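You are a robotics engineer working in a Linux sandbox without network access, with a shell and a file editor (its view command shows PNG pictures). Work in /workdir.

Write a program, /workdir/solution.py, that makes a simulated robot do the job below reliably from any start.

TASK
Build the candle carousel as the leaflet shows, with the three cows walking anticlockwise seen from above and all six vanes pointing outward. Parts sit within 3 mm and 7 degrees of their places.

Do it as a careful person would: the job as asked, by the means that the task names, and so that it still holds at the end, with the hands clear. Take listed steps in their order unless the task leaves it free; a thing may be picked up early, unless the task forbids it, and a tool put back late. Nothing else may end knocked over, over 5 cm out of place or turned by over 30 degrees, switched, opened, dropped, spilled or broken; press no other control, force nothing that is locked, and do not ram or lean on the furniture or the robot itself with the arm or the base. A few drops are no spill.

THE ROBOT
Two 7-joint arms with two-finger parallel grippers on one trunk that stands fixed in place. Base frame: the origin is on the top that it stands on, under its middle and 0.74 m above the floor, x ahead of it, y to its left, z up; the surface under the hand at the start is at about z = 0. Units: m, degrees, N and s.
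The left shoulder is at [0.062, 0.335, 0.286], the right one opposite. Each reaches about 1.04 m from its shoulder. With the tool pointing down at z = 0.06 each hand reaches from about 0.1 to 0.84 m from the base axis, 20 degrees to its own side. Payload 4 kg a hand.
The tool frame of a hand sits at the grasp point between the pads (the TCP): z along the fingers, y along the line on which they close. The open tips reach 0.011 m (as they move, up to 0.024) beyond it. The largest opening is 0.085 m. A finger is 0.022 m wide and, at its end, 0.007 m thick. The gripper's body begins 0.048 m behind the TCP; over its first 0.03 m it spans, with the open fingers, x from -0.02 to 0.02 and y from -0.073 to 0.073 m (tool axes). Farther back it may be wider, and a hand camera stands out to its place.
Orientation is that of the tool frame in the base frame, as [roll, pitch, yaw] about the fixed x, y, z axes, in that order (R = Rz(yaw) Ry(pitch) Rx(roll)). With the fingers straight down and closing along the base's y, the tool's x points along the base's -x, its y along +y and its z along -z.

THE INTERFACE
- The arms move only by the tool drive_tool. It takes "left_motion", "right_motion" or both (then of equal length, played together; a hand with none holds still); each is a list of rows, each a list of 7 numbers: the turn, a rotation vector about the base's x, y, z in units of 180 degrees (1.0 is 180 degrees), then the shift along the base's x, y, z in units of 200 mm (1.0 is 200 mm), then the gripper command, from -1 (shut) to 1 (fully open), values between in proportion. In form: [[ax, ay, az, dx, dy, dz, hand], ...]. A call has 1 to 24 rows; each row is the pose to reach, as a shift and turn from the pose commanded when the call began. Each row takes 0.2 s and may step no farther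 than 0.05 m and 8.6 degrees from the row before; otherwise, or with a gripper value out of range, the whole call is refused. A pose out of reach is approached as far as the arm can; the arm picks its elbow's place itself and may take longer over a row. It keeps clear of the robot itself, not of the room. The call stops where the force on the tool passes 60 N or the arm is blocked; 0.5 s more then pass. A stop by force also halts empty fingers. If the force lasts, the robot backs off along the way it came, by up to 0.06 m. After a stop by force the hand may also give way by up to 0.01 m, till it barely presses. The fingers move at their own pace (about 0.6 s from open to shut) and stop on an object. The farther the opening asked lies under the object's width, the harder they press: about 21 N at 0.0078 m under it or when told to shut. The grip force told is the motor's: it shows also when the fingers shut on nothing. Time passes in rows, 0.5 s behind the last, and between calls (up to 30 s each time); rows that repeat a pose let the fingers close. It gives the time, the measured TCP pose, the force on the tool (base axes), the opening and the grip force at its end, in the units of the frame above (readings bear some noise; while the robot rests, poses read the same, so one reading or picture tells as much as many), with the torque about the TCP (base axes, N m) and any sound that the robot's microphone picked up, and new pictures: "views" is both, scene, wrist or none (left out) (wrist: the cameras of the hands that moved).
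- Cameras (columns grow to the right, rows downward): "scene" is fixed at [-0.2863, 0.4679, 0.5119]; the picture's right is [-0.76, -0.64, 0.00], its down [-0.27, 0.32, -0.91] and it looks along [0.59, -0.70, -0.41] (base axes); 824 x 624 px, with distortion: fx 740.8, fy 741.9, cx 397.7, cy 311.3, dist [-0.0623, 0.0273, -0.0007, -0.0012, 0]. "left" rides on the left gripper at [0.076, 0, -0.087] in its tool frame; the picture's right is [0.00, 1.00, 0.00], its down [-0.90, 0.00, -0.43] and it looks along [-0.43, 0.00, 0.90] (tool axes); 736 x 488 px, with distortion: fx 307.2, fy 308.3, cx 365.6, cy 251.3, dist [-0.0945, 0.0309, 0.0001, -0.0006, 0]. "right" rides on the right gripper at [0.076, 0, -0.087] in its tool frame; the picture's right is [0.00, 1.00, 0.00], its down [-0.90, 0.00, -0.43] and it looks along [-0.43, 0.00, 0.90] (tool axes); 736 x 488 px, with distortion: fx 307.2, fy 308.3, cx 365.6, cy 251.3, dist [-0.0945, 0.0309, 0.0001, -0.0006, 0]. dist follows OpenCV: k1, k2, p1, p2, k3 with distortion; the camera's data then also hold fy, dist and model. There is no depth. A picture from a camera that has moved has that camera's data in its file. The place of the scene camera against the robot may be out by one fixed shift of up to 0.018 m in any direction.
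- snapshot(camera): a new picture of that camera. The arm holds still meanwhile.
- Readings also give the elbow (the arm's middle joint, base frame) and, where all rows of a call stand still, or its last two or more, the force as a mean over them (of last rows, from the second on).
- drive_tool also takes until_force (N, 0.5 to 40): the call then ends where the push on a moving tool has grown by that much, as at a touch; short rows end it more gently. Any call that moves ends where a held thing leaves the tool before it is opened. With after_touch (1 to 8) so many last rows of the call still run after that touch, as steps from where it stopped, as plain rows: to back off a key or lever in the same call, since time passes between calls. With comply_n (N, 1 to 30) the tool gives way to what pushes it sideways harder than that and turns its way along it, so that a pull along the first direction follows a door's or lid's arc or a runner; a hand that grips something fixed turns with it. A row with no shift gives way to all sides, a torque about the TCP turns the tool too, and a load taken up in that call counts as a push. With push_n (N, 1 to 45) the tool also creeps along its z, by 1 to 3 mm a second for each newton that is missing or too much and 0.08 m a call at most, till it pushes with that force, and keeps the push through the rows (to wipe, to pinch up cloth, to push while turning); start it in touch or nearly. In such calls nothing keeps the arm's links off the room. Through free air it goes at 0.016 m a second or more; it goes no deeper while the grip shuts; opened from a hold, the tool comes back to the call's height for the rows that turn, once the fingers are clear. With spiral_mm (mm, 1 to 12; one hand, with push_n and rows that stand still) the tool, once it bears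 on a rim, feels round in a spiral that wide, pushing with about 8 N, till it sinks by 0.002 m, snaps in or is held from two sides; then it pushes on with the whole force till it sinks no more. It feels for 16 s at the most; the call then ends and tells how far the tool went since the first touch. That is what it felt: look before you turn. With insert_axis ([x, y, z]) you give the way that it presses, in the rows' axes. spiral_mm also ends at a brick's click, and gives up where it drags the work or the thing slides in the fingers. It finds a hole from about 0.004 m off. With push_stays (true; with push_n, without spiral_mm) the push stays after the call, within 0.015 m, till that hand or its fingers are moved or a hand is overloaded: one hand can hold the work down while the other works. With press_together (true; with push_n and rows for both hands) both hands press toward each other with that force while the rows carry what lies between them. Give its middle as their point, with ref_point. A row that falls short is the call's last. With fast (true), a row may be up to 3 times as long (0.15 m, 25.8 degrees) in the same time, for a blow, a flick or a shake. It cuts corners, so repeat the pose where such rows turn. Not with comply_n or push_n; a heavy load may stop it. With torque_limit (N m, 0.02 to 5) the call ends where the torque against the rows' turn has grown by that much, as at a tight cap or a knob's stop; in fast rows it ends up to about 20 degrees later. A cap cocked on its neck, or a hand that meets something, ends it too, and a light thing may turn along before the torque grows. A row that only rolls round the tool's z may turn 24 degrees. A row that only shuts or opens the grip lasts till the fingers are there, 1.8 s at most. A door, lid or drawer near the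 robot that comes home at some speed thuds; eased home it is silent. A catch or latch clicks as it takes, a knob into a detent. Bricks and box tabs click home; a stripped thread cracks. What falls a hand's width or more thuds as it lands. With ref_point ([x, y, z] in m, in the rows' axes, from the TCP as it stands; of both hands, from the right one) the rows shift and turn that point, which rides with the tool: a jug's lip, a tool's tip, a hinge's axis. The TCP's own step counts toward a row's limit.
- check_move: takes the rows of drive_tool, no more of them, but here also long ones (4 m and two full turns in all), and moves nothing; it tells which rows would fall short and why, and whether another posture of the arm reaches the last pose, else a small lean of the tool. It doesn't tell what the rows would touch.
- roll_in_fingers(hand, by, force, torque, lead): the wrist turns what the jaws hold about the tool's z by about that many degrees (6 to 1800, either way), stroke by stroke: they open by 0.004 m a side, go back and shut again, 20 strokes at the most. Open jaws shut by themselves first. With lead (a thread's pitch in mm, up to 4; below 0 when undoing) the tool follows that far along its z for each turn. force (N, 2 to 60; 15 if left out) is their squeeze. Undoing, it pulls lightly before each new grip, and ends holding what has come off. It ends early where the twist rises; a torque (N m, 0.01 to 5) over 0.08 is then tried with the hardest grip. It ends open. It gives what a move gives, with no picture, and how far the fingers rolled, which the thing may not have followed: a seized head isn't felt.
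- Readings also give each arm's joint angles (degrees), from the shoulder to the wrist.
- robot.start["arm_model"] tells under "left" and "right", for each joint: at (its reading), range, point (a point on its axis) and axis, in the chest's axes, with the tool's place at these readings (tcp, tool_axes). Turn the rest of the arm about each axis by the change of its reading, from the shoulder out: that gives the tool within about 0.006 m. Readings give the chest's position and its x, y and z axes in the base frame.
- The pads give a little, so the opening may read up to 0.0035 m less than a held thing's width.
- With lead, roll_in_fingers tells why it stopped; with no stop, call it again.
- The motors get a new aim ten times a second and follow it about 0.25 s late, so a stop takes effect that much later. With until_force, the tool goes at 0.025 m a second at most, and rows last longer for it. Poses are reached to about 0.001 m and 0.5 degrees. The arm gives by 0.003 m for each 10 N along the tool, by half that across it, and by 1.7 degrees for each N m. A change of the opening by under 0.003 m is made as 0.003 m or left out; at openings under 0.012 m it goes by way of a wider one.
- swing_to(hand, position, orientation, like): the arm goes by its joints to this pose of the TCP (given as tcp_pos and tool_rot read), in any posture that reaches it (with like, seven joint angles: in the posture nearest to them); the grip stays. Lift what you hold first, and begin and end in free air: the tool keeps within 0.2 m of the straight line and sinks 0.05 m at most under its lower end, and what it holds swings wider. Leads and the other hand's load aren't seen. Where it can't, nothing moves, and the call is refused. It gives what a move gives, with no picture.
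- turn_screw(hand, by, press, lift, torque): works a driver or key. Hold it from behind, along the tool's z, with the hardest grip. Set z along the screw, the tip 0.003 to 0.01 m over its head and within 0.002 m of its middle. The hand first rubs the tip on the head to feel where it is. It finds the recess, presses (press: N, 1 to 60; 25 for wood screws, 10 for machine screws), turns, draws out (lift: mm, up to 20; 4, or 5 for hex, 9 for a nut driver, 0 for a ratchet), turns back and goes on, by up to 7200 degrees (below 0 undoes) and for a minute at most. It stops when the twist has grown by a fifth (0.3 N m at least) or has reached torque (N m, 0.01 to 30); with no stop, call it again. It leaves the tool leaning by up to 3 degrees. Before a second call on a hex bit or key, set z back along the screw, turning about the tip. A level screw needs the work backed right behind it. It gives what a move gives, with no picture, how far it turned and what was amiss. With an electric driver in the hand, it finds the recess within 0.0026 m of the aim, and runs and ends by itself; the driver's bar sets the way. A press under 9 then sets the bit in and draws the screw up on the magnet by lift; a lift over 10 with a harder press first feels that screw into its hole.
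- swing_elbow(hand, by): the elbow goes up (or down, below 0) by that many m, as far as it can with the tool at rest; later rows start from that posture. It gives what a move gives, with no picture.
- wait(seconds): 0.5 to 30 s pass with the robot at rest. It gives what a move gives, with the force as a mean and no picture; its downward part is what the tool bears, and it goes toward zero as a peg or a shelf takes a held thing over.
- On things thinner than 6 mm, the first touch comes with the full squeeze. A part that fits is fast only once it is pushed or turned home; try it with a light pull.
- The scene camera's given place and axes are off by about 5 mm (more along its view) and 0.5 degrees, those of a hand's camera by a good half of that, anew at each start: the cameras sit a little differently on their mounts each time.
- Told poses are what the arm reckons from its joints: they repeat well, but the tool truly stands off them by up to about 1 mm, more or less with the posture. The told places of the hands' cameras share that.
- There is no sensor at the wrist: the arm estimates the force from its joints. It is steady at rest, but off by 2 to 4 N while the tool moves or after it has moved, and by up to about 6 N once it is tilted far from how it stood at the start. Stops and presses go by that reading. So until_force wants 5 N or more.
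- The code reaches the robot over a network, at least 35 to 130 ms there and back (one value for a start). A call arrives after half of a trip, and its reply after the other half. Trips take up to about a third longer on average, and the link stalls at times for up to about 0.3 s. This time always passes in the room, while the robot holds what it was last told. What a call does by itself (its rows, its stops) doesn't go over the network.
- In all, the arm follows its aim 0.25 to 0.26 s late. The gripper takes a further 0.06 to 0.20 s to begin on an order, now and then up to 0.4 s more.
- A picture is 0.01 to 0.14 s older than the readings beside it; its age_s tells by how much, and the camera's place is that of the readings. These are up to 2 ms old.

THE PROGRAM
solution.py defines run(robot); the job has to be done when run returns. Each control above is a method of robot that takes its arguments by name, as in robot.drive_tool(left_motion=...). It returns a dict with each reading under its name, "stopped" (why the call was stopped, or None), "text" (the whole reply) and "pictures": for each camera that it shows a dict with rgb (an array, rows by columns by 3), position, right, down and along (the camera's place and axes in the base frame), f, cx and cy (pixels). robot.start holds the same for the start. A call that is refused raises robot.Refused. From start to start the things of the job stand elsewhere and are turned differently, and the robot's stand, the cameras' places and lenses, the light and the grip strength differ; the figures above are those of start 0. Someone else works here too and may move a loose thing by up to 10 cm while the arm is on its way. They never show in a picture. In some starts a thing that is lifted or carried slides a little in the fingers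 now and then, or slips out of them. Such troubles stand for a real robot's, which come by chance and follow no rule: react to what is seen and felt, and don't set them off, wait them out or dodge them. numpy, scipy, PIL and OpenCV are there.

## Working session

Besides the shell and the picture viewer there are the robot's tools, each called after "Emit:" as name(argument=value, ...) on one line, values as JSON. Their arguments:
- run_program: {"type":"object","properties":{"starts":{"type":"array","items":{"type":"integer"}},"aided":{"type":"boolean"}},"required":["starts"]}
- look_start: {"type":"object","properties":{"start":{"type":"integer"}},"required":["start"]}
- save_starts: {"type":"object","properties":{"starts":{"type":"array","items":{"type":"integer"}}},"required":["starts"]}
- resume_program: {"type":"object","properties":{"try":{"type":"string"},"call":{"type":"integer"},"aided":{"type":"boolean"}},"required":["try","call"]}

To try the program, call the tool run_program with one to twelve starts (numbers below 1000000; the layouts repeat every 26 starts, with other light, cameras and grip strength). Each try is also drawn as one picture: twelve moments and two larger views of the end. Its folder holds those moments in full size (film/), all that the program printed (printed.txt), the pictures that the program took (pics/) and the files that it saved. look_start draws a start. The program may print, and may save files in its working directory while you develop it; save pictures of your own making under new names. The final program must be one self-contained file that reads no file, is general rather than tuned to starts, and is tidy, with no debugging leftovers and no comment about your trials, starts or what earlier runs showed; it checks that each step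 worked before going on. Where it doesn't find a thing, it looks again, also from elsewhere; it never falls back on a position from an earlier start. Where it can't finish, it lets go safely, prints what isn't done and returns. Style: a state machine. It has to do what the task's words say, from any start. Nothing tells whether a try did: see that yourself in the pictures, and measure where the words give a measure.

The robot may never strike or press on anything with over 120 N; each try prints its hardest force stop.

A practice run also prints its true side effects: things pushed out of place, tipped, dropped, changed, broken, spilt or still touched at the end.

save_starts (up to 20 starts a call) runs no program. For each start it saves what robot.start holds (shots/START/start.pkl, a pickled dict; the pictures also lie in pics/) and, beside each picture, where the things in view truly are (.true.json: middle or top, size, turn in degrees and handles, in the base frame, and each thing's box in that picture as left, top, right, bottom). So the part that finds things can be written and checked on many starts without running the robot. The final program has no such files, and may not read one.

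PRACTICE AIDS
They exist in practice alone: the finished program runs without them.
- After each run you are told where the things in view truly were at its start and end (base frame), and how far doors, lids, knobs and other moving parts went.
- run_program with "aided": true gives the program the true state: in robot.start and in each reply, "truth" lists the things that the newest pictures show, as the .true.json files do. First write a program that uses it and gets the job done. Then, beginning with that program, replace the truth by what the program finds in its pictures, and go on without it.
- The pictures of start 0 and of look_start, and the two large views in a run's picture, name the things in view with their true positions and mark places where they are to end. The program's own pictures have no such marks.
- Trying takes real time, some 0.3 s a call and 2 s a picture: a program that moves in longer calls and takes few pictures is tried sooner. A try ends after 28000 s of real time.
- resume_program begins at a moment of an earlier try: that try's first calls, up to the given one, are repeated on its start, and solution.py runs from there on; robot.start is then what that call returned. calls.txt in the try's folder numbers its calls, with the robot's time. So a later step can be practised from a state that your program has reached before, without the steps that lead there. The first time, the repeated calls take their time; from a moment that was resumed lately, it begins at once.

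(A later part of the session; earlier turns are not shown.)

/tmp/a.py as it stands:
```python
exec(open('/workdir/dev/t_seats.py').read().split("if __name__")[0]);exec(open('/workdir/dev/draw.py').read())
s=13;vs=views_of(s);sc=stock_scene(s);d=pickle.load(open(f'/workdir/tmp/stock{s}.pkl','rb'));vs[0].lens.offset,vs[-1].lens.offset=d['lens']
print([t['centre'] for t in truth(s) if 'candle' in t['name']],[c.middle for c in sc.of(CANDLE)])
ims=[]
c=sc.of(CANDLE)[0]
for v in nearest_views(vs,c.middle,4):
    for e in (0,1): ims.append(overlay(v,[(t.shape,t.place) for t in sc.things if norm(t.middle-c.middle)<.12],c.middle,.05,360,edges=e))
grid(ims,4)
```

```bash
cd /workdir && cat src/e_vision.py && cat tmp/a.py && cat dev/replay.py
```

```text
# ------------------------------------------------------------------ pictures and edges

CANVAS = (792, 536)
CENTRE = np.array(CANVAS) / 2
GAMMA, FAR = 1.9, 2.0
REDNESS = np.array([[1], [-1.35], [0]], "f4")  # blind to highlights and to shadows on the work top
AROUND = unit(np.array(list(itertools.product((-2, -0.5, 0.5, 2), repeat=3))))


class Lens:
    """One hand camera: how to straighten its pictures, and how far off its told place it sits."""

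    def __init__(self, picture):
        self.focal = float(picture["f"])
        given = np.array([[picture["f"], 0, picture["cx"]], [0, picture["fy"], picture["cy"]], [0, 0, 1.0]])
        wanted = np.array([[self.focal, 0, CENTRE[0]], [0, self.focal, CENTRE[1]], [0, 0, 1.0]])
        self.maps = cv2.initUndistortRectifyMap(given, np.array(picture["dist"], float), None, wanted, CANVAS, cv2.CV_32FC1)
        height, width = picture["rgb"].shape[:2]
        self.covered = (np.abs(self.maps[0] - width / 2) < width / 2 - 3) & (np.abs(self.maps[1] - height / 2) < height / 2 - 3)
        self.offset = np.eye(4)
        self.table_tone = np.zeros(3)


class View:
    """A straightened picture with the place it was taken from and the robot parts that block it."""

    def __init__(self, lens, picture, blocking):
        self.lens = lens
        self.rgb = cv2.remap(np.ascontiguousarray(picture["rgb"]), *lens.maps, cv2.INTER_CUBIC, borderMode=cv2.BORDER_REPLICATE)
        self.told = frame(picture["along"], np.array(picture["right"], float), picture["position"])
        self.offset, self.tone_index = np.eye(4), None
        self.range = lens.covered * np.float32(2 * FAR)
        for solid in zip(blocking.poses, blocking.halves, blocking.radii):
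            self.block_out(*solid)

    def block_out(self, place, half, radius):
        """Note how far each pixel sees before it meets a rounded box."""
        outline = np.zeros(self.range.shape, np.uint8)
        self.paint(outline, apply(place, np.sign(AROUND) * half + 1.06 * radius * AROUND), 1)
        rows, columns = np.nonzero(outline)
        camera = inverse(place) @ self.pose
        rays = camera[:3, :2] @ (np.array([columns, rows]) - CENTRE[:, None]) / self.lens.focal + camera[:3, 2:3]
        met = ((-np.sign(rays) * (half + radius)[:, None] - camera[:3, 3:]) / rays).max(0)
        self.range[rows, columns] = np.minimum(self.range[rows, columns], met)

    @property
    def pose(self):
        return self.told @ self.lens.offset @ self.offset

    def project(self, points):
        """Pixels and depths of points in the base frame."""
        seen = apply(inverse(self.pose), points)
        depth = np.maximum(seen[..., 2:], 1e-3)
        return seen[..., :2] * (self.lens.focal / depth) + CENTRE, seen[..., 2]

    def paint(self, image, points, value):
        """Fill the outline of a convex body."""
        pixels, depth = self.project(points)
        if (depth > 0.01).any():
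            outline = cv2.convexHull(np.rint(8 * np.clip(pixels[depth > 0.01], -3000, 3000)).astype(np.int32))
            cv2.fillConvexPoly(image, outline, value, shift=3)

    def faces(self, thing):
        """Whether some of a thing may be in the picture."""
        pixel, depth = self.project(apply(thing.place, thing.shape.middle))
        return depth > 0.04 and (np.abs(pixel - CENTRE) < CENTRE + thing.shape.radius * self.lens.focal / depth).all()

    def sees(self, pixels, depth=FAR):
        return sample(self.range, pixels, cv2.INTER_NEAREST) > depth


def sample(image, pixels, how=cv2.INTER_LINEAR):
    """The picture's values at pixels of any array shape; zero outside it."""
    count = pixels[..., 0].size
    rows = np.zeros((-(-count // 256) or 1, 256, 2), "f4")
    rows.reshape(-1, 2)[:count] = pixels.reshape(-1, 2)
    return cv2.remap(image, rows, None, how).reshape(-1, *image.shape[2:])[:count].reshape(pixels.shape[:-1] + image.shape[2:])


class Edges:
    """Points on a thing's visible edges in one view, and the steps in brightness found across them."""

    def __init__(self, view, shape, place, others, reach, spacing=3.0):
        eye = view.pose[:3, 3]
        own_eye = apply(inverse(place), eye)
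        pixel = norm(own_eye - shape.middle) / view.lens.focal
        edge, share = shape.outline(own_eye, pixel * max(spacing, shape.radius / pixel / 30))
        a, b = shape.points[shape.edges[edge]].transpose(1, 0, 2)
        points = a + share[:, None] * (b - a)
        pixels, depth = view.project(apply(place, points))
        keep = np.flatnonzero(view.sees(pixels, depth) & (depth > 0.03))
        keep = keep[~shape.hulls.hide(points[keep], own_eye, -0.05 * MM)]
        for other_shape, other_place in others:
            to_other = inverse(other_place) @ place
            middle = apply(inverse(to_other), other_shape.middle) - own_eye
            sight = points[keep] - own_eye
            share_of_way = np.clip(sight @ middle / (sight * sight).sum(1), 0, 1)
            near = np.flatnonzero(norm(sight * share_of_way[:, None] - middle) < other_shape.radius)
            if len(near):
                hidden = other_shape.hulls.hide(apply(to_other, points[keep[near]] + 1.5 * MM * unit(-sight[near])),
                                                apply(to_other, own_eye), 0.3 * MM)
                keep = np.delete(keep, near[hidden])
        self.edge, self.share, self.points, self.pixels = edge[keep], share[keep], points[keep], pixels[keep]
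        along = unit(view.project(apply(place, self.points + MM * unit(b - a)[keep]))[0] - self.pixels)
        self.normals = along[:, ::-1] * [1, -1]
        self.find_steps(view, along, depth[keep], reach, REDNESS if shape.glossy else np.eye(3, dtype="f4"))
        to_camera = inverse(view.pose) @ place
        seen = apply(to_camera, self.points)
        pull = np.column_stack([self.normals, -(self.normals * seen[:, :2]).sum(1) / seen[:, 2]]) * view.lens.focal / seen[:, 2:]
        self.by_camera = -np.hstack([np.cross(seen, pull), pull])
        pull = pull @ to_camera[:3, :3]
        self.by_thing = np.hstack([np.cross(self.points, pull), pull])

    def find_steps(self, view, along, depth, reach, channels):
        steps = np.arange(-reach - 2, reach + 2.1, 0.5)
        pixels = (self.pixels[:, None, None] + steps[:, None, None] * self.normals[:, None, None]
                  + np.array([-1.3, 0, 1.3])[:, None] * along[:, None, None])
        profile = sample(view.rgb, pixels).mean(2, dtype="f4") ** GAMMA
        size = norm((profile[:, 4:] + profile[:, 3:-1] - profile[:, 1:-3] - profile[:, :-4]) @ channels) / 3
        before, peak, after = size[:, :-2], size[:, 1:-1], size[:, 2:]
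        brightness = (profile[:, 3:-3].mean(2) + 30) ** (1 / GAMMA)
        contrast = peak / (GAMMA * brightness ** (GAMMA - 1)) / (1.6 + 0.02 * brightness)
        free = view.sees(pixels[:, 3:-3, 1], depth[:, None])
        self.strengths = ((peak > before) & (peak >= after) & free) * contrast ** 3 / (1 + contrast ** 3)
        self.offsets = steps[3:-3] + 0.25 * (before - after) / np.minimum(before + after - 2 * peak, -1e-6)

    def match(self, moved, blur):
        """Where the points are drawn to, and how firmly, if they have moved by so many pixels."""
        weights = self.strengths * np.exp(-0.5 * np.minimum(((self.offsets - moved[:, None]) / blur) ** 2, 50))
        total = weights.sum(1) + 1e-9
        return (weights * self.offsets).sum(1) / total, total / (total + 0.25)


class Belief:
    """How far a thing may be from a place: degrees about and metres along the given axes."""

    def __init__(self, place, turns, shifts, axes=None):
        self.place, self.axes = place, shift(place[:3, 3]) if axes is None else axes
        self.spread = np.r_[np.radians(turns) * np.ones(3), np.multiply(shifts, np.ones(3))]
        t = inverse(self.axes) @ place
        carry = np.block([[t[:3, :3], np.zeros((3, 3))], [np.cross(np.eye(3), t[:3, 3]) @ t[:3, :3], t[:3, :3]]])
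        self.whiten = carry / self.spread[:, None]

    def miss(self, places):
        t = inverse(self.axes) @ places @ inverse(self.place) @ self.axes
        return np.concatenate([rotation_vector(t), t[..., :3, 3]], -1) / self.spread

    def varied(self, places, spread, random):
        """The places, each moved at random along the axes as they ride with it."""
        axes = inverse(self.place) @ self.axes
        moves = twists(random.normal(size=(len(places), 6)) * np.minimum(spread, self.spread))
        level_axes = places @ axes
        level_axes[:, :3, :3] = self.axes[:3, :3]
        return level_axes @ moves @ np.linalg.inv(level_axes) @ places


POSTURE_ERROR = Belief(np.eye(4), 0.1, 0.6 * MM)
MOUNT_ERROR = Belief(np.eye(4), 0.4, 3 * MM)
ROUGH = ((8, 3.0), (5, 2.0), (3, 1.2), (2, 0.7), (2, 0.5))
FINE = ROUGH[2:]


def fit(things, beliefs, views, others=(), stages=FINE, loose_views=(), loose_lenses=False):
    """Move the things till their edges lie on those in the pictures. A thing's support is the share of
    its edges that found one; the least of them is returned."""
    for view in loose_views:
        view.offset = np.eye(4)
    lenses = list(dict.fromkeys(view.lens for view in views)) if loose_lenses else []
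    cameras = list(loose_views) + lenses
    slots = {owner: slice(6 * i, 6 * i + 6) for i, owner in enumerate(list(things) + cameras)}
    for reach, blur in stages:
        base, lean = np.zeros((6 * len(slots),) * 2), np.zeros(6 * len(slots))
        priors = [(thing, belief, thing.place) for thing, belief in zip(things, beliefs)]
        priors += [(camera, MOUNT_ERROR if camera in lenses else POSTURE_ERROR, camera.offset) for camera in cameras]
        for owner, belief, place in priors:
            base[slots[owner], slots[owner]] = belief.whiten.T @ belief.whiten
            lean[slots[owner]] = -belief.whiten.T @ belief.miss(place)
        found = []
        for thing, view in itertools.product(things, views):
            if view.faces(thing):
                edges = Edges(view, thing.shape, thing.place, [(t.shape, t.place) for t in (*things, *others) if t is not thing], reach)
                owners = [thing] + [camera for camera in (view, view.lens) if camera in slots]
                found.append((thing, edges, np.r_[tuple(slots[owner] for owner in owners)],
                              np.hstack([edges.by_thing] + [edges.by_camera] * (len(owners) - 1))))
        step = np.zeros(len(lean))
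        for _ in range(4):
            normal, side = base.copy(), lean.copy()
            for _, edges, index, jacobian in found:
                wanted, weight = edges.match(jacobian @ step[index], blur)
                weighted = jacobian.T * (weight / (0.25 + blur ** 2))
                normal[np.ix_(index, index)] += weighted @ jacobian
                side[index] += weighted @ wanted
            step = np.linalg.solve(normal, side)
        for thing in things:
            thing.place = thing.place @ twist(step[slots[thing]])
        for camera in cameras:
            camera.offset = camera.offset @ twist(step[slots[camera]])
    for thing in things:
        weights = np.concatenate([edges.match(jacobian @ step[index], 0.5)[1] for t, edges, index, jacobian in found if t is thing] + [[]])
        thing.support = weights.sum() / 0.8 / (len(weights) + 8)
    return min(thing.support for thing in things)
exec(open('/workdir/dev/replay.py').read())
import re
D=[]
for s,lo,hi in ((235,644,695),(235,750,807),(244,799,852),(246,627,680),(246,758,816),(246,960,1014),(246,1124,1179),(246,1216,1271),(251,543,596),(239,607,663),(254,545,601)):
    run=f'027_start{s}';b=builder(run,hi);vs=views_between(b,run,lo,hi);sc=b.scene
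    for c in sc.loose():
        if c.kind is CANDLE and c.place[2,2]<.95:
            near=nearest_views(vs,c.middle,8);oth=sc.others(c);out=f'{s}/{hi} {c.middle*1e3} up{c.place[2,2]:.2f} '
            for tw in (np.eye(4),*CANDLE.twins):
                t=Thing(CANDLE,c.place@tw);fit([t],[Belief(t.place,10,4*MM,shift(t.middle))],near,oth,ROUGH);out+=f'| free z{t.middle[2]*1e3:.1f} up{t.place[2,2]:.2f} s{t.support:.2f} '
                lie=about(t.middle,align(t.place[:3,2],t.place[:3,2]*[1,1,0]))@t.place;t.place=lie;t.place=shift((.007-t.middle[2])*Z)@lie
                fit([t],[standing(t.place,10,4*MM)],near,oth,ROUGH);out+=f'level s{t.support:.2f} '
            print(out)
            if s==244: grid([overlay(v,[(t.shape,t.place)],t.middle,.045,400) for v in near],4)
# replay helpers: builder(run,n) from a saved state, views_between(b,run,lo,hi)
import os,sys
__name__='x';exec(open('/workdir/dev/t_fake.py').read().split("Hand.look=")[0]);exec(open('/workdir/dev/draw.py').read())
def builder(run,n):
    d=pickle.load(open(f'/workdir/runs/{run}/state{n:04d}.pkl','rb'))
    class R: start=dict(load_start(0),**d['reading'])
    b=_B[0]=Builder(R);restore(b,d)
    for h in b.hands:
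        for m in snaps(run):
            s=pickle.load(open(f'/workdir/runs/{run}/snap{m:04d}.pkl','rb'))
            if s['side']==h.side:
                l=Lens(s['picture']);l.offset,l.table_tone=h.lens.offset,h.lens.table_tone;h.lens=l;break
    return b
def views_between(b,run,lo,hi):
    vs=[]
    for m in snaps(run):
        if lo<m<=hi:
            d=pickle.load(open(f'/workdir/runs/{run}/snap{m:04d}.pkl','rb'));b.link.reading.update(d['reading'])
            b.link.call=lambda *a,**k:{'pictures':{d['side']:d['picture']}}
            vs.append(b.hands[int(d['side']=='right')].look());vs[-1].n=m
    return vs
def listing(sc):
    for t in sc.things:
        seat=[SEATS.index(s) for s,p in sc.built.items() if p is t]
        if t.kind in PARTS or t.kind is BASE: print(f'  {t.kind.name:9s}',t.middle*1e3,'up',t.place[2,:3],f'yaw {np.degrees(np.arctan2(t.place[1,0],t.place[0,0])):.0f} s{t.support:.2f} c{t.cover:.2f}',seat)
def at_snap(run,n,count=2):
    """builder and views as they were when snapshot n (the last of count) was taken"""
    d=pickle.load(open(f'/workdir/runs/{run}/snap{n:04d}.pkl','rb'))
    class R: start=dict(load_start(0),**d['reading'])
    b=_B[0]=Builder(R);restore(b,d['state']);vs=[]
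    for m in range(n-count+1,n+1):
        s=pickle.load(open(f'/workdir/runs/{run}/snap{m:04d}.pkl','rb'));h=b.hands[int(s['side']=='right')]
        l=Lens(s['picture']);l.offset,l.table_tone=h.lens.offset,h.lens.table_tone;h.lens=l
        b.link.call=lambda *a,**k:{'pictures':{s['side']:s['picture']}};vs.append(h.look());vs[-1].age=s['picture'].get('age_s')
    return b,vs
```

```bash
cd /workdir && cat src/f_colour.py src/f_find.py
```

```text
# ------------------------------------------------------------------ colours, and finding things by them

# Each paint as a few clouds of tones (see tones) relative to the table's: middle, and the root of the spread.
PAINTS = (
    (TOP, (-1.20, -0.100, 0.070), (0.600, 0.030, 0.070, -0.020, -0.024, 0.030)),
    (TOP, (-0.30, -0.068, 0.033), (0.200, 0.007, 0.032, -0.006, -0.009, 0.014)),
    (TOP, (-0.00, 0.004, -0.003), (0.158, 0.007, 0.024, -0.005, -0.006, 0.012)),
    (LIGHT, (-0.45, -0.411, 0.160), (0.300, 0.015, 0.053, -0.017, -0.012, 0.019)),
    (LIGHT, (0.16, -0.275, 0.092), (0.208, 0.032, 0.039, -0.015, -0.012, 0.014)),
    (LIGHT, (0.41, -0.213, 0.051), (0.170, 0.011, 0.034, -0.015, -0.012, 0.018)),
    (DARK, (-1.04, -0.217, 0.298), (0.300, 0.016, 0.072, -0.006, -0.028, 0.026)),
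    (DARK, (-0.43, -0.165, 0.242), (0.171, 0.026, 0.058, -0.020, -0.027, 0.019)),
    (DARK, (-0.21, -0.018, 0.144), (0.185, 0.045, 0.051, -0.038, -0.035, 0.019)),
    (BROWN, (-0.90, -0.321, 0.283), (0.242, 0.002, 0.048, -0.013, -0.008, 0.023)),
    (BROWN, (-0.23, -0.225, 0.197), (0.179, 0.030, 0.051, -0.017, -0.018, 0.014)),
    (RED, (-1.32, -0.112, 1.178), (0.329, 0.008, 0.078, 0.010, -0.043, 0.147)),
    (RED, (-0.30, 0.110, 0.666), (0.314, 0.035, 0.034, -0.157, -0.063, 0.094)),
    (HIDE, (-0.85, -0.348, 0.481), (0.395, 0.100, 0.082, -0.100, -0.056, 0.053)),
    (HIDE, (-0.34, -0.242, 0.399), (0.273, 0.095, 0.080, -0.059, -0.040, 0.023)),
    (GREEN, (-1.49, -0.394, -0.249), (0.391, -0.072, 0.129, -0.049, 0.047, 0.149)),
    (GREEN, (-0.54, -0.414, -0.419), (0.275, 0.037, 0.098, -0.003, 0.084, 0.079)),
    (WHITE, (-0.17, 0.001, 0.047), (0.191, 0.017, 0.040, -0.020, -0.007, 0.034)),
    (WHITE, (0.39, 0.100, -0.061), (0.258, 0.015, 0.024, -0.028, -0.006, 0.024)),
)
TONE_LOW, TONE_STEP, TONE_COUNT = np.array([-3, -1, -0.9], "f4"), np.array([0.1, 0.016, 0.016], "f4"), (42, 88, 160)


def tones(rgb):
    """Lightness, blueness and redness on a logarithmic scale."""
    logs = np.log(np.asarray(rgb, "f4") + 6)
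    return np.stack([logs[..., 1], logs[..., 2] - logs[..., 1], logs[..., 0] - logs[..., 1]], -1)


@functools.cache
def tone_table():
    """For each paint and tone, from -1 (surely not this paint) to 1 (surely it)."""
    grid = TONE_LOW + TONE_STEP * np.indices(TONE_COUNT, "f4").reshape(3, -1).T
    density = np.zeros((8, len(grid)), "f4")
    for paint, middle, numbers in PAINTS:
        root = np.zeros((3, 3), "f4")
        root[np.tril_indices(3)] = numbers
        off = (grid - np.array(middle, "f4")) @ np.linalg.inv(root).T
        density[paint] += (1 + (off * off).sum(1) / 8) ** -5.5 / np.linalg.det(root)
    return (2 * density / (density.sum(0) + 0.3) - 1).astype("f2")


def evidence(view, paints, known=(), low=(0, 0), high=CANVAS, above=1.0, depth=FAR):
    """How far each pixel of a window speaks for each paint. Known things explain their own pixels,
    and those that reach over the given height may hide what is looked for."""
    window = slice(low[1], high[1]), slice(low[0], high[0])
    if view.tone_index is None:
        tone = tones(cv2.GaussianBlur(view.rgb.astype("f4"), (0, 0), 0.8)) - view.lens.table_tone.astype("f4")
        cell = np.rint((tone - TONE_LOW) / TONE_STEP).astype(np.int32)
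        view.tone_index = np.ravel_multi_index(cell.transpose(2, 0, 1), TONE_COUNT, mode="clip").astype(np.int32)
    maps = np.array([tone_table()[paint][view.tone_index[window]] for paint in paints], "f4")
    explained, hidden = np.zeros((2, *view.range.shape), np.uint8)
    for thing in known:
        if view.faces(thing):
            for paint, points in zip(thing.shape.colours, thing.shape.pieces):
                points = apply(thing.place, points)
                for mask, applies in ((explained, paint in paints), (hidden, points[:, 2].max() > above)):
                    if applies:
                        view.paint(mask, points, 1)
    explained = cv2.dilate(explained[window], np.ones((4, 4))) > 0
    maps = np.where(explained, np.minimum(maps, 0), maps)
    return np.where(hidden[window] > 0, np.maximum(maps, -0.25), maps) * (view.range[window] > depth)


def table_tone(views):
    """The commonest tone in the middle of the work top, as one camera sees it."""
    points = np.stack(np.meshgrid(np.arange(0.08, 0.5, 0.006), np.arange(-0.35, 0.3, 0.006), [0.0]), -1).reshape(-1, 3)
    found = []
    for view in views:
        pixels = view.project(points)[0]
        found.append(tones(sample(view.rgb, pixels[view.sees(pixels)])))
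    found = np.vstack(found)
    tone = np.median(found, 0)
    for radius in (0.1, 0.06, 0.04, 0.03, 0.03, 0.03):
        tone = np.median(found[norm((found - tone) * [0.1, 1, 1]) < radius], 0)
    return tone


class Judge:
    """Scores places of a shape by how much of its paint it covers in some views, and how little else."""

    def __init__(self, shape, belief, views, known):
        centre, reach = apply(belief.place, shape.middle), shape.radius + 2.5 * belief.spread[3:].max() + 0.005
        points, normals, self.areas, colours, self.shown = shape.patches
        self.middle, self.normals = shape.middle, normals.T.astype("f4")
        self.points = np.vstack([points.T, np.ones(len(points))]).astype("f4")
        paints, self.layers = np.unique(colours, return_inverse=True)
        self.windows = []
        for view in views:
            pixel, depth = view.project(centre)
            half = reach * view.lens.focal / max(depth - reach, 0.03) * (1 + 0.3 * norm(pixel - CENTRE) / view.lens.focal)
            low, high = (np.clip(pixel + sign * half, 0, CANVAS).astype(int) for sign in (-1, 1))
            if depth > 0.04 and (high - low).min() > 8:
                maps = np.pad(evidence(view, list(paints), known, low, high, centre[2] + 4 * MM, depth + 5 * MM), ((0, 0), (2, 2), (2, 2)))
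                lens = np.array([[view.lens.focal, 0, CENTRE[0] - low[0] + 2], [0, view.lens.focal, CENTRE[1] - low[1] + 2], [0, 0, 1]])
                self.windows.append((view.pose[:3, 3], lens @ inverse(view.pose)[:3], depth, maps, view.lens.focal))
        self.focus(0.3 * MM)

    def focus(self, blur):
        self.blurred = [np.vstack([cv2.GaussianBlur(layer, (0, 0), max(blur * focal / depth, 0.5)) for layer in maps])
                        for _, _, depth, maps, focal in self.windows]

    def __call__(self, places):
        """The area in square metres that fits less the area that does not, and the area that is in sight."""
        score, sighted = np.zeros((2, len(places)))
        for (eye, projection, depth, maps, _), image in zip(self.windows, self.blurred):
            sight = unit(np.einsum("nji,nj->ni", places[:, :3, :3], eye - places[:, :3, 3]) - self.middle)
            weights = np.maximum(sight.astype("f4") @ self.normals, 0) * self.shown[np.rint(3 * sight + 3).astype(int) @ [49, 7, 1]]
            u, v, w = ((projection @ places).transpose(1, 0, 2).reshape(-1, 4).astype("f4") @ self.points).reshape(3, len(places), -1)
            w = 1 / np.maximum(w, 0.02)
            rows = np.clip(v * w, 0, maps.shape[1] - 1) + (self.layers * maps.shape[1]).astype("f4")
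            found = cv2.remap(image, u * w, rows, cv2.INTER_LINEAR)
            weights *= w * w
            score += (weights * found) @ self.areas * depth ** 2
            sighted += (weights * (np.abs(found) > 0.02)) @ self.areas * depth ** 2
        return score, sighted

    def rate(self, thing):
        (thing.score,), (sighted,) = self(thing.place[None])
        thing.cover = thing.score / (sighted + 2e-5)


def distinct(kind, places, count, apart=0.004):
    """The first places that differ from those before them."""
    marks = kind.shape.middle + kind.shape.radius * 0.6 * np.array([Z, -Z, X, Y][:4 if kind.symmetry == 1 else 2])
    spots = np.einsum("nij,kj->nki", places[:, :3, :3], marks) + places[:, None, :3, 3]
    chosen, free = [], np.ones(len(places), bool)
    while free.any() and len(chosen) < count:
        chosen.append(np.argmax(free))
        free &= norm(spots - spots[chosen[-1]]).max(1) > apart
    return chosen


def search(kind, belief, judge, tries):
    """The places that the colours speak for most, found by narrowing down a random crowd."""
    random = np.random.default_rng(1)
    points = kind.shape.points[ConvexHull(kind.shape.points).vertices]

    def rated(places):
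        places[:, 2, 3] -= np.minimum((places[:, 2, :3] @ points.T).min(1) + places[:, 2, 3] + MM, 0)
        return judge(places)[0] - 2e-6 * len(judge.windows) * (belief.miss(places) ** 2).sum(1)

    places = belief.varied(np.tile(belief.place, (tries, 1, 1)), 9, random)
    places[0] = belief.place
    for share, children, step in ((1 / 12, 8, 4), (1 / 24, 10, 3), (1 / 50, 14, 2.2), (1 / 100, 20, 1.6), (0, 30, 1.1), (0, 30, 0.7), (0, 30, 0.5)):
        judge.focus(step * 0.6 * MM)
        places = places[np.argsort(-rated(places))[:tries // 4]]
        places = places[distinct(kind, places, max(round(tries * share), 4), 0.005)]
        spread = np.repeat([step * MM / (0.45 * kind.shape.radius), step * MM], 3)
        for _ in range(2):
            brood = belief.varied(np.repeat(places, children, 0), spread * 0.8, random)
            brood[::children] = places
            best = rated(brood).reshape(-1, children).argmax(1)
            places = brood[best + children * np.arange(len(places))]
    scores = rated(places)
    order = np.argsort(-scores)
    return places[order][scores[order] >= scores.max() - 0.2 * abs(scores.max())]


def recognise(kind, belief, views, known, tries=600):
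    """The thing at its best place within the belief, with how well its colours and its edges fit there.
    With no tries, only the edges draw it from the believed place."""
    judge = Judge(kind.shape, belief, views, known)
    if not judge.windows:
        return None
    options, places = [], list(search(kind, belief, judge, tries)) if tries else [belief.place]
    if belief.spread[:3].min() > 0.6:
        places += [place @ twin for place in places[:2] for twin in kind.twins]
    for place in places:
        thing = Thing(kind, place)
        near = Belief(place, 6, 3 * MM, shift(thing.middle)) if belief.spread[:3].max() > 0.6 else belief
        fit([thing], [near], views, known, ROUGH[1:])
        judge.rate(thing)
        options.append(thing)
    most = max([abs(thing.score) for thing in options] + [1e-9])
    return max(options, key=lambda thing: 0.6 * thing.score / most + thing.support)


def track(things, beliefs, views, known, loose_views=()):
    """Follow a part, and the things beside it, from their believed places. Edges that run side by side
    can hold a fit at a wrong place, so the part starts from several."""
    kind, belief, options = things[0].kind, beliefs[0], []
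    judge = Judge(kind.shape, belief, views, [*known, *things[1:]])
    scattered = belief.varied(np.tile(belief.place, (8, 1, 1)), 9, np.random.default_rng(0))
    for start in (belief.place, *search(kind, belief, judge, 600), *scattered):
        trial = [Thing(kind, start)] + [Thing(thing.kind, thing.place) for thing in things[1:]]
        fit(trial, beliefs, views, known, ROUGH if start is belief.place else ROUGH[1:], loose_views)
        judge.rate(trial[0])
        surprise = math.log(1 + (belief.miss(trial[0].place) ** 2).sum() / 4)
        options.append((np.mean([t.support for t in trial[1:]] + [0]) / 2 + trial[0].support + 0.2 * trial[0].cover - 0.04 * surprise, trial))
        if trial[0].support > 0.85:
            break
    for thing, best in zip(things, max(options, key=lambda option: option[0])[1]):
        thing.place, thing.support, thing.cover = best.place, best.support, best.cover


# ------------------------------------------------------------------ finding things anywhere on the work top

CELL = 0.003
GRID = np.stack(np.meshgrid(np.arange(0, 0.69, CELL), np.arange(-0.63, 0.63, CELL), [0.0], indexing="ij"), -1)[:, :, 0]


def chart(views, paints, heights, known=()):
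    """What the views say together for any of these paints, on level planes over the work top."""
    total, weight = np.zeros((2, len(heights), *GRID.shape[:2]), "f4")
    for view in views:
        found = evidence(view, paints, known, above=min(heights) + 6 * MM).max(0)
        for k, z in enumerate(heights):
            pixels, depth = view.project(GRID + z * Z)
            way = view.pose[:3, 3] - z * Z - GRID
            share = way[..., 2] ** 2 / (way * way).sum(-1) * view.sees(pixels) * (depth > 0.05)
            total[k] += share * sample(found, pixels)
            weight[k] += share
    return total / (weight + 0.15)


def footprint(bodies, place, origin, size):
    """The cells of a chart that these convex bodies stand over."""
    cells = np.zeros(size, np.uint8)
    for points in bodies:
        corners = (apply(place, points)[:, 1::-1] - origin[1::-1]) / CELL
        cv2.fillConvexPoly(cells, cv2.convexHull(np.rint(16 * corners).astype(np.int32)), 1, shift=4)
    return cells


def peaks(scores, count, apart):
    """The highest cells of a stack of charts, no two of them near each other."""
    best, layers = scores.max(0), scores.argmax(0)
    for _ in range(count):
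        cell = np.unravel_index(best.argmax(), best.shape)
        yield best[cell], layers[cell], GRID[cell]
        best = np.where(norm(GRID - GRID[cell]) < apart, -9, best)


def stamped(bodies, ground, headings, count=3, allowed=True):
    """The level places where the bodies' footprint lies best on a chart, with a rim that does not."""
    half = int(max(norm(points[:, :2]).max() for points in bodies) / CELL) + 5
    scores = []
    for degrees in headings:
        inside = footprint(bodies, turn(Z, degrees), np.full(3, -half * CELL), (2 * half + 1,) * 2).astype("f4")
        rim = cv2.dilate(inside, np.ones((7, 7))) - inside
        stamp = (inside - 0.7 * rim) / (inside.sum() + 0.7 * rim.sum())
        scores.append(cv2.filter2D(ground, -1, stamp, borderType=cv2.BORDER_CONSTANT))
    return [(score, upright(point, headings[k])) for score, k, point in peaks(np.where(allowed, scores, -9), count, 0.015)]


def taken(known):
    cells = np.zeros(GRID.shape[:2], bool)
    for thing in known:
        if thing.shape.colours[0] in (DARK, BROWN, WHITE):
            cells |= footprint(thing.shape.pieces, thing.place, GRID[0, 0], cells.shape) > 0
    return cells


def among_the_kit(known, points=GRID):
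    """Which points lie on this side of the other kit's pane rack."""
    return points[..., 1] < min([thing.place[1, 3] - 0.04 for thing in known if thing.kind is PANE_RACK] + [1])


def find_wall(views):
    """The y of the wall on the right: a little before the work top's colour ends, as the wall's foot is shaded."""
    change = (chart(views, [WHITE], [0])[0] - chart(views, [TOP], [0])[0])[int(0.12 / CELL):int(0.42 / CELL)].mean(0)
    step = np.convolve(change, [-1] * 8 + [1] * 8, "same")
    ys = GRID[0, :, 1]
    return ys[np.where((ys > ys[8]) & (ys < -0.3), step, -99).argmax()] + 7 * MM


def find_leaflets(views):
    """The carousel's leaflet, and the one to its left, of which the near end is in sight."""
    ground = (chart(views, [WHITE], [0])[0] - chart(views, [TOP], [0])[0]) / 2
    headings = np.arange(-6, 6.1)
    first = stamped([cuboid(0, 24, -210, 210, 0, 1)], ground, headings, 1)[0][1]
    beside = (GRID[..., 1] > first[1, 3] + 0.24) & (np.abs(GRID[..., 0] - first[0, 3]) < 0.06)
    end = stamped([cuboid(0, 24, 0, 120, 0, 1)], ground, headings, 1, beside)[0][1]
    return [Thing(LEAFLET, first), Thing(LEAFLET, end @ shift(0.21 * Y))]


def find_flat(kind, views, known):
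    """A wooden thing that stands level on the work top."""
    top = [kind.shape.points[:, 2].max()]
    if kind is PANE_RACK:
        ground, allowed = -chart(views, [TOP], [0.01])[0], np.abs(GRID[..., 1] - 0.34) < 0.11
    else:
        own = [BROWN, LIGHT] if kind is FRAME else kind.shape.colours[:1]
        wood = (chart(views, own + [DARK, BROWN], top, known)[0] + chart(views, own, top, known)[0]) / 2
        ground, allowed = np.maximum(wood, chart(views, [LIGHT, RED, HIDE], top)[0] / 2 - 0.4), among_the_kit(known)
    headings = [0] if kind in (BASE, PANE_RACK) else np.arange(0, 360 / kind.symmetry, 3)
    options = []
    for score, place in stamped(kind.shape.pieces, np.where(taken(known), -1, ground), headings, 1 if kind is BASE else 3, allowed):
        thing = Thing(kind, place)
        if kind is BASE:
            fit([thing], [standing(thing.place, 0.01, 4 * MM)], views, known, ROUGH[:2])
            find_turn([thing], views, known)
        fit([thing], [standing(thing.place, 3, 4 * MM)], views, known, ROUGH)
        thing.cover = 1.5 * score
        options.append(thing)
    return max(options, key=merit)


def find_turn(things, views, known):
    """Turn a nearly round thing about its axis till its holes, and the things in them, lie on those in the pictures."""
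    views, axes = nearest_views(views, things[0].middle, 4), things[0].place
    half = 180 if things[1:] else 180 / things[0].kind.symmetry

    def turned(degrees):
        trial = [Thing(thing.kind, axes @ turn(Z, degrees) @ inverse(axes) @ thing.place) for thing in things]
        fit(trial, [Belief(thing.place, (0.01, 0.01, 3), 0.5 * MM, axes) for thing in trial], views, known, FINE[:2])
        return sum(thing.support for thing in trial) + 0.1 * len(things[1:]) * (degrees == 0), trial

    for thing, best in zip(things, max(map(turned, np.arange(-half, half, 5)), key=lambda option: option[0])[1]):
        thing.place = best.place


def standing(place, degrees, metres):
    """The belief in a thing that can only slide and turn on what it stands on."""
    return Belief(place, (0.05, 0.05, degrees), (metres, metres, 0.1 * MM))


def anyhow(kind, point, metres):
    """The belief in a thing that lies in any way with its middle near a point."""
    return Belief(shift(point - kind.shape.middle), 120, metres, shift(point))


def nearest_views(views, point, count):
    views = [view for view in views if view.sees(view.project(point[None])[0])[0] and view.project(point)[1] > 0.05]
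    return sorted(views, key=lambda view: norm(view.pose[:3, 3] - point))[:count]


def seeds(kind, views, known, heights, count, upright_only=False, astray=False):
    """Points where unexplained paint of this kind is thickest, among the kit or else outside it."""
    size = 0.02 if kind is PLATTER else 0.004
    volume = chart(views, [HIDE, GREEN] if kind is COW else kind.shape.colours[:1], heights, known)
    volume = ndimage.gaussian_filter(volume.mean(0, keepdims=True) if upright_only else volume, (0, size / CELL, size / CELL))
    volume[:, taken(thing for thing in known if thing.kind is LEAFLET) | (among_the_kit(known) == astray)] = -1
    return [point + heights[k] * Z for score, k, point in peaks(volume, count, 0.025) if score > -0.6]


def hunches(kind, views, known):
    """Beliefs to try for a loose part: first as it usually stands, then lying in any way, high up, at last by the other kit."""
    if kind in (PILLAR, CANDLE):
        heights = TRAY_TOP * MM + kind.shape.points[:, 2].max() * np.array([0.15, 0.4, 0.65, 0.9])
        for point in seeds(kind, views, known, heights, 3, True):
            yield Belief(shift((*point[:2], TRAY_TOP * MM)), (0.15, 0.15, 0.01), (3 * MM, 3 * MM, 0.2 * MM)), 100
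    if kind is PLATTER:
        for point in seeds(kind, views, known, [0.02, 0.03, 0.04], 2):
            yield Belief(shift((*point[:2], 0.022)), (13, 13, 0.01), 6 * MM), 3000
            yield Belief(shift((*point[:2], 0.02)), (16, 16, 0.01), 5 * MM), 8000
            yield Belief(shift(point), 120, 10 * MM), 6000
        return
    for heights, count, astray in (((0.006, 0.018, 0.03, 0.045), 4, False), (np.arange(0.06, 0.2, 0.015), 2, False), ((0.006, 0.018), 4, True)):
        for point in seeds(kind, views, known, heights, count, astray=astray):
            yield anyhow(kind, point, 0.3 * kind.shape.radius), 3000


def convincing(thing):
    return thing is not None and thing.support > (0.7 if thing.kind is PLATTER else 0.55) and merit(thing) > 0


def merit(thing):
    """How much better a thing fits than a wrong guess would. No candle stands on its tip."""
    if thing is None or thing.kind is CANDLE and thing.place[2, 2] < -0.8:
        return -9
    return thing.cover + thing.support - {COW: 1.0, CANDLE: 1.0, CROSSBAR: 1.1}.get(thing.kind, 1.3)


def find_loose(kind, views, known):
    """One more part of this kind that rests on something, or None. By the other kit it has to be plain to see."""
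    best, ground = None, join([TABLE] + [thing.solids() for thing in known if thing.kind not in (LEAFLET, PANE_RACK)])
    for belief, tries in hunches(kind, views, known):
        thing = recognise(kind, belief, nearest_views(views, apply(belief.place, kind.shape.middle), 6), known, tries)
        if thing and kind is PLATTER:
            find_turn([thing], views, known)
            track([thing], [Belief(thing.place, 2, 2.5 * MM)], nearest_views(views, thing.place[:3, 3], 8), known)
        if thing and clearance(kind.solids, thing.place, ground)[0] < 15 * MM and (among_the_kit(known, thing.middle - 0.02 * Y) or convincing(thing)):
            best = max(best, thing, key=merit)
        if convincing(best):
            return best
    return best if merit(best) > -0.3 else None


CALIBRATION = ((16, 7), (12, 5), (8, 4), (6, 3), (4, 2))


def calibrate(things, views, known, stages):
    """Fit things and cameras together, which tells how the cameras sit on the hands."""
    beliefs = [standing(thing.place, 3, 3 * MM) if thing.shape.colours[0] in (DARK, BROWN) else Belief(thing.place, 0.2 if not thing.kind.symmetry else 3, MM)
               for thing in things]
    others = [thing for thing in known if thing not in things and thing.kind is not LEAFLET]
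    fit(things, beliefs, views, others, stages, loose_lenses=True)
    fit(things, beliefs, views, others, FINE, views, True)
```

```bash
cd /workdir && cat src/i_scene.py src/k_hand.py
```

```text
# ------------------------------------------------------------------ the leaflet's steps, and what is known of the work top

class Seat:
    """Where a part belongs on the part that carries it, how far it slides in to get there, and the
    outermost point of it that has to meet a hole or a peg."""

    def __init__(self, kind, parent, offset, depth, corner):
        self.kind, self.parent, self.offset, self.depth = kind, parent, offset, depth * MM
        self.corners = MM * np.array(corner) * [[1, 1, 1], [-1, -1, 1]]


PLATTER_HEIGHT, HUB_HEIGHT, PLATTER_TURN = 23.6, 130, 30
STEPS = ([Seat(PLATTER, BASE, upright(PLATTER_HEIGHT * MM * Z, PLATTER_TURN), 12, (0, 0, -16))],
         [Seat(COW, PLATTER, turn(Z, a) @ upright(MM * np.array([SLOT_RADIUS, 0, PLATTER_TOP]), 90), 9, (7, 0, -9)) for a in (0, 120, 240)],
         [Seat(PILLAR, BASE, shift(MM * np.array([r, 0, BASE_TOP])), 11, (0, 0, -11)) for r in (SOCKET_RADIUS, -SOCKET_RADIUS)],
         [Seat(CANDLE, BASE, shift(MM * np.array([0, r, BASE_TOP])), 12, (0, 0, -12)) for r in (SOCKET_RADIUS, -SOCKET_RADIUS)],
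         [Seat(CROSSBAR, BASE, shift((BASE_TOP + PILLAR_SHOULDER) * MM * Z), 11, (SOCKET_RADIUS, 0, 0))],
         [Seat(HUB, PLATTER, upright(HUB_HEIGHT * MM * Z, -PLATTER_TURN), 12, (0, 0, 0))],
         [Seat(VANE, HUB, turn(Z, a) @ shift(MM * np.array([VANE_RADIUS, 0, HUB_TOP])), 8.6, (3, 3, -8.6)) for a in range(0, 360, 60)])
PARTS = {step[0].kind: len(step) for step in STEPS}
SEARCH_ORDER = (BASE, RACK, CANDLE_TRAY, PILLAR_TRAY, PLATTER, PILLAR, HUB, CANDLE, CROSSBAR, FRAME, STAND, COW, VANE)
SITE = disc(0.081, (BASE_TOP + 1) * MM, 0.2)


def same_places(kind):
    """The turns of a part after which it sits in its seat just as well."""
    count = {PLATTER: 6}.get(kind, kind.symmetry or 12)
    middle = {PILLAR: PILLAR_SHOULDER / 2, CROSSBAR: 6}.get(kind)
    flips = [np.eye(4)] + ([about(middle * MM * Z, turn(X, 180))] if middle else [])
    return [turn(Z, 360 * k / count) @ flip for flip in flips for k in range(count)]


class Scene:
    def __init__(self):
        self.things, self.built, self.wall = [], {}, -0.44

    def of(self, kind):
        return [thing for thing in self.things if thing.kind is kind]

    def others(self, *without):
        return [thing for thing in self.things if thing not in without]

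    def loose(self):
        return [thing for thing in self.things if thing.kind in PARTS and thing not in self.built.values()]

    def open_seats(self):
        """The empty seats of the first step that is not done."""
        return next(filter(None, ([seat for seat in step if seat not in self.built] for step in STEPS)), [])

    def parent(self, seat):
        return self.of(seat.parent)[0]

    def goal(self, seat):
        return self.parent(seat).place @ seat.offset

    def mouths(self, seat):
        """The places on its way in at which a part meets a hole or a peg. The crossbar first meets the spindle."""
        goal = self.goal(seat)
        spindle = [pose(goal[:3, :3], apply(self.of(PLATTER)[0].place, SPINDLE_TOP * MM * Z))] if seat.kind is CROSSBAR else []
        return spindle + [goal @ shift(seat.depth * Z)]

    def sits(self, part, seat):
        """Whether a part is home in a seat, within the play that it has there. Those that can spin may be turned anyhow."""
        goal, spins = self.goal(seat), part.kind in (PLATTER, HUB, PILLAR, CANDLE)
        misses = [inverse(goal) @ part.place @ inverse(same) for same in same_places(seat.kind)]
        return part.kind is seat.kind and any(
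            abs(miss[2, 3]) < 2.5 * MM and norm(miss[:3, 3]) < 4 * MM
            and (angle_between(Z, miss[:3, 2]) < 6 if spins else difference(np.eye(4), miss)[1] < 11) for miss in misses)

    def spun(self, rotor):
        """By how many degrees the platter or the hub stands turned from how the leaflet shows it."""
        on_base = inverse(self.of(BASE)[0].place) @ rotor.place
        return wrapped(heading(on_base[:, 0]) - PLATTER_TURN * (rotor.kind is PLATTER), 60)

    def riders(self, thing, kinds=PARTS):
        """The parts of these kinds that are built on a thing."""
        return [part for seat, part in self.built.items() if seat.parent is thing.kind and seat.kind in kinds]

    def laden(self, rotor):
        """The platter or the hub as one thing with its cows or vanes, stood squarely on the base's axis."""
        pieces = [(colour, apply(inverse(rotor.place) @ part.place, points))
                  for part in (rotor, *self.riders(rotor, (COW, VANE))) for colour, points in zip(part.shape.colours, part.shape.pieces)]
        base, height = self.of(BASE)[0].place, (PLATTER_HEIGHT + HUB_HEIGHT * (rotor.kind is HUB)) * MM
        return Thing(Kind(rotor.kind.name, pieces, rotor.shape.marks), base @ upright(height * Z, heading((inverse(base) @ rotor.place)[:, 0])))

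    def carousel(self, last_kind=VANE):
        """The room that the carousel will take once the parts of this kind are built in."""
        places, solids = {BASE: self.of(BASE)[0].place}, []
        for seat in itertools.chain(*STEPS):
            if last_kind not in places or seat.kind is last_kind:
                places[seat.kind] = places[seat.parent] @ seat.offset
                solids.append(seat.kind.solids.at(places[seat.kind]))
        return join(solids)

    def carry_along(self, thing, old_place, *without):
        """A thing has been found moved: so has all that is built on it."""
        for rider in self.riders(thing):
            if rider not in without:
                before, rider.place = rider.place, thing.place @ inverse(old_place) @ rider.place
                self.carry_along(rider, before)

    def level_round_parts(self):
        """A round part is the same however it is rolled: take it so that the fingers can close level on it as it lies."""
        for part in self.loose():
            if not part.kind.symmetry and abs(part.place[2, 2]) < 0.9:
                part.place = part.place @ turn(Z, heading(part.place[2]))

    def on_site(self):
        """The loose parts that lie where the carousel is to stand."""
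        site = SITE.at(self.of(BASE)[0].place)
        return [part for part in self.loose() if clearance(part.kind.solids, part.place, site)[0] < 0]

    def lying_on(self, part):
        lifted = [shift(height * Z) @ part.place for height in np.arange(0.006, 0.04, 0.004)]
        return [other for other in self.loose() if other is not part and other.middle[2] > part.place[2, 3] - 0.03
                and clearance(part.kind.solids, lifted, other.solids()).min() < -1.5 * MM]

    def room(self):
        """What stands round the work top: the robot's trunk, the walls, and the bounds of what has been seen."""
        back = min([thing.place[0, 3] for thing in self.of(LEAFLET)] + [0.51]) + 0.165
        return join([TRUNK, block((-1, self.wall - 0.2, 0), (1, self.wall, 2)), block((back, -1, 0), (1, 1, 2)),
                     block((-1, 0.66, 0), (1, 1, 2)), block((-1, -1, 0), (-0.32, 1, 2)), block((-1, -1, 1.05), (1, 1, 2))])

    def solids(self, *without):
        return join([TABLE, self.room()] + [thing.solids() for thing in self.others(*without)])

    def find_room(self, views):
        """Learn how the cameras see and sit, and where the fixed things stand."""
        for lens in {view.lens for view in views}:
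            lens.table_tone = table_tone([view for view in views if view.lens is lens])
        for stages in (CALIBRATION, CALIBRATION[1:]):
            marks = []
            for kind in (BASE, RACK, CANDLE_TRAY):
                marks.append(find_flat(kind, views, marks))
            calibrate(marks, views, marks, stages)
        self.wall, self.things = find_wall(views), find_leaflets(views)
        self.things.append(find_flat(PANE_RACK, views, self.things + marks[:2]))

    def missing(self):
        return [kind for kind, count in PARTS.items() if len(self.of(kind)) < count]

    def still_there(self, thing, views):
        """Whether the pictures show a thing about where it was; its place is brought up to date.
        A part that is built in may be hidden by the others, so it takes plain signs to give it up."""
        others = self.others(thing)
        if thing.kind not in PARTS:
            found = Thing(thing.kind, thing.place)
            if fit([found], [standing(thing.place, 2, 2 * MM)], views, others, ROUGH) < thing.support - 0.15 and thing.kind is not BASE:
                found = max(found, find_flat(thing.kind, views, others), key=lambda option: option.support)
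            there = found.support > 0.4
        else:
            found = recognise(thing.kind, Belief(thing.place, 2, MM, shift(thing.middle)), nearest_views(views, thing.middle, 8), others, 0)
            if thing in self.built.values():
                return not found or found.support > 0.5 or found.cover > -0.5
            there = found and found.support > 0.5 and (merit(found) > -0.15 or found.support > 0.6 and found.cover > -0.3)
        if there:
            before, thing.place, thing.support = thing.place, found.place, found.support
            self.carry_along(thing, before)
        return there

    def follow_carousel(self, views):
        """Find the base again if it has been moved, and see how far the platter and the hub have spun."""
        base = self.of(BASE)[0]
        if not self.still_there(base, views):
            before, found = base.place, find_flat(BASE, views, [thing for thing in self.others(base) if thing.kind not in PARTS])
            base.place = min(found.place, found.place @ turn(Z, 180), key=lambda place: difference(before, place)[1])
            self.carry_along(base, before)
        for rotor in self.riders(base, [PLATTER]) + [part for part in self.built.values() if part.kind is HUB]:
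            spinning, before = [rotor, *self.riders(rotor, (COW, VANE))], rotor.place
            find_turn(spinning, views, self.others(*spinning))
            self.carry_along(rotor, before, *spinning)

    def take_stock(self, views):
        """Keep what is still in its place, look for the rest, and note which parts are built in."""
        if self.built:
            self.follow_carousel(views)
        for thing in [thing for kind in SEARCH_ORDER for thing in self.of(kind)]:
            if not self.still_there(thing, views):
                self.things.remove(thing)
        self.built = {seat: part for seat, part in self.built.items() if part in self.things}
        kept = len(self.things)
        for kind in SEARCH_ORDER:
            while len(self.of(kind)) < PARTS.get(kind, 1):
                thing = self.find(kind, views)
                if not thing:
                    break
                self.things.append(thing)
        for k, thing in list(enumerate(self.things))[kept:]:
            if thing.kind in (COW, VANE) and merit(thing) < 0.3:
                again = recognise(thing.kind, anyhow(thing.kind, thing.middle, 0.008), nearest_views(views, thing.middle, 6), self.others(thing), 6000)
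                self.things[k] = max(thing, again, key=merit)
        if not self.built:
            calibrate([thing for thing in self.things if thing.support > 0.6 and thing.kind is not PANE_RACK], views, self.things, FINE[:1])
        for seat in itertools.chain(*STEPS):
            if seat not in self.built and (seat.parent is BASE or any(built.kind is seat.parent for built in self.built)):
                self.built.update((seat, part) for part in self.loose() if self.sits(part, seat))

    def find(self, kind, views):
        if kind not in PARTS:
            return find_flat(kind, views, self.things)
        lying = find_flat(kind, views, self.things) if kind is CROSSBAR else None
        options = [lying if convincing(lying) else max(lying, find_loose(kind, views, self.things), key=merit)]
        for seat in self.open_seats():
            seated = Thing(seat.kind, self.goal(seat))
            if seat.kind is kind and not any(self.sits(part, seat) for part in self.of(kind)) and self.still_there(seated, views):
                options.append(seated)
        return max(options, key=lambda thing: thing.support if thing else -1)


# ------------------------------------------------------------------ an arm with its camera and what it holds

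PARKED = {"left": (-10, -18, 0, 80, 0, 105), "right": (-25, -20, -25, 76, 0, 105)}
CLEAR, EMPTY = 0.018, 0.6 * MM


def way_out(tool, direction, hand, world, least):
    """The nearest pose in a direction, at least so far off, at which the hand is well clear of the world."""
    poses = np.array([shift(step * direction) @ tool for step in np.arange(least, 0.2, 0.01)])
    gaps = clearance(hand, poses, world, CLEAR)
    blocked = np.flatnonzero(gaps < min(gaps[0], MM) - 1e-4)
    return poses[gaps[:blocked[0] if len(blocked) else None].argmax()]


class Hand(Arm):
    def __init__(self, link, side, scene):
        super().__init__(link, side)
        self.scene, self.lens = scene, Lens(link.reading["pictures"][side])
        self.other = self.part = self.grasp = None

    def surroundings(self):
        return self.scene.solids(self.part, self.other.part) + self.other.solids(margin=0.01)

    def parked(self):
        return np.r_[np.radians(PARKED[self.side]), np.clip(self.joints[6], -2.5, 2.5)]

    def go(self, q, *unseen):
        if difference(self.kin.tool_at(q), self.tool)[0] > 0.01 or np.abs(q - self.joints).max() > 0.2:
            things = join([TABLE] + [thing.solids() for thing in self.scene.others(self.part, self.other.part)])
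            if clearance(self.hand(), self.tool, things)[0] < -3 * MM:
                raise Trouble(f"the {self.side} hand is not clear of the things round it")
            self.travel(q, join([self.surroundings(), *unseen]))

    def bring(self, q, opening, *unseen):
        """Take the empty hand somewhere, with the fingers no wider on the way than they have to be."""
        if opening < self.opening:
            self.set_fingers(opening)
        self.go(q, *unseen)
        if opening > self.opening:
            self.set_fingers(opening)

    def park(self, *unseen):
        self.go(self.parked(), *unseen)

    def make_room(self):
        """Park the other arm, after this one if this one is in its way."""
        if self.other.route(self.other.parked(), self.other.surroundings()) is None:
            self.park()
        self.other.park()

    def moved(self):
        if self.part:
            self.part.place = self.tool @ inverse(self.grasp.tools[0])
            if not self.has(self.grasp):
                raise Trouble(f"the {self.part.kind.name} slipped in the {self.side} hand")

    def has(self, grasp):
        return self.width > EMPTY and abs(self.width - grasp.widths[0]) < 4 * MM

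    def grip_again(self):
        """Let the fingers finish shutting on a part that has slipped; if it is gone, it has to be looked for."""
        part, grasp = self.part, self.grasp
        self.forget()
        self.set_fingers(0)
        if self.width > EMPTY:
            self.hold(part, grasp)
        else:
            self.scene.things.remove(part)

    def hold(self, part, grasp):
        """Note how the part sits in the fingers now."""
        self.part, self.grasp = part, Grasps([inverse(part.place) @ self.tool], [self.width], *grasp.columns[2:])
        self.load = part.kind.solids.at(inverse(self.grasp.tools[0]))

    def belief(self, doubt):
        """How the held part may have moved: the pads let it slide and turn only between them."""
        pads = self.tool @ shift((tip_reach(self.width) - 5 * MM) * Z)
        return Belief(self.part.place, doubt * np.array([2, 6, 2]), doubt * MM * np.array([1.5, 0.7, 1.5]), pads)

    def forget(self):
        self.part, self.grasp, self.load = None, None, Solids()

    def shut(self, grasp):
        self.set_fingers(0)
        if not self.has(grasp):
            raise Trouble(f"the {self.side} hand shut to {self.width / MM:.0f} mm instead of {grasp.widths[0] / MM:.0f}")

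    def let_go(self):
        opening = max(self.grasp.openings[0], self.width + 4 * MM)
        self.forget()
        self.set_fingers(opening)

    def reach(self, target, pace=0.005):
        """Move straight, feeling for anything in the way. A push that is gone at rest may be the arm's own friction."""
        before = self.read("wrist_force")
        if self.slide(target, pace, until_force=8):
            if norm(self.read("wrist_force") - before) > 5 or self.slide(target, pace, until_force=8):
                raise Trouble(f"the {self.side} hand met something")

    def hop(self, target):
        """Go to a pose that is very near by way of one above it, since the joints stick over short ways."""
        if self.drive([shift(2.5 * MM * Z) @ target] * 2 + [target]):
            raise Trouble(f"the {self.side} hand was stopped")

    def lower(self, most, lag):
        """Go down in small steps till something bears the hand, so that it stays so far over its aim."""
        start = self.aim
        for depth in np.linspace(0, most, math.ceil(max(most, 0) / (1.3 * MM)) + 1)[1:]:
            if self.drive([shift(-depth * Z) @ start]):
                raise Trouble(f"the {self.side} hand was stopped")
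            if self.tool[2, 3] - start[2, 3] + depth > lag:
                return

    def leave(self, direction, least):
        """Move straight till the hand is well clear of everything."""
        if self.slide(way_out(self.aim, direction, self.hand(), self.surroundings(), least), 0.012):
            raise Trouble(f"the {self.side} hand was stopped as it left")

    def back_off(self):
        self.leave(-self.tool[:3, 2], STAND_OFF)

    def put_down(self):
        """Set what is held on whatever is under it."""
        self.slide(shift(-self.tool[2, 3] * Z) @ self.aim, 0.003, until_force=6)
        self.let_go()

    def look(self):
        picture = self.link.call("snapshot", camera=self.side)["pictures"][self.side]
        own = (finger_solids(self.width).grown(MM) + PALM.only([1])).at(self.tool)
        return View(self.lens, picture, own + self.other.solids(hand=hand_solids(self.other.width).grown(MM)))
```

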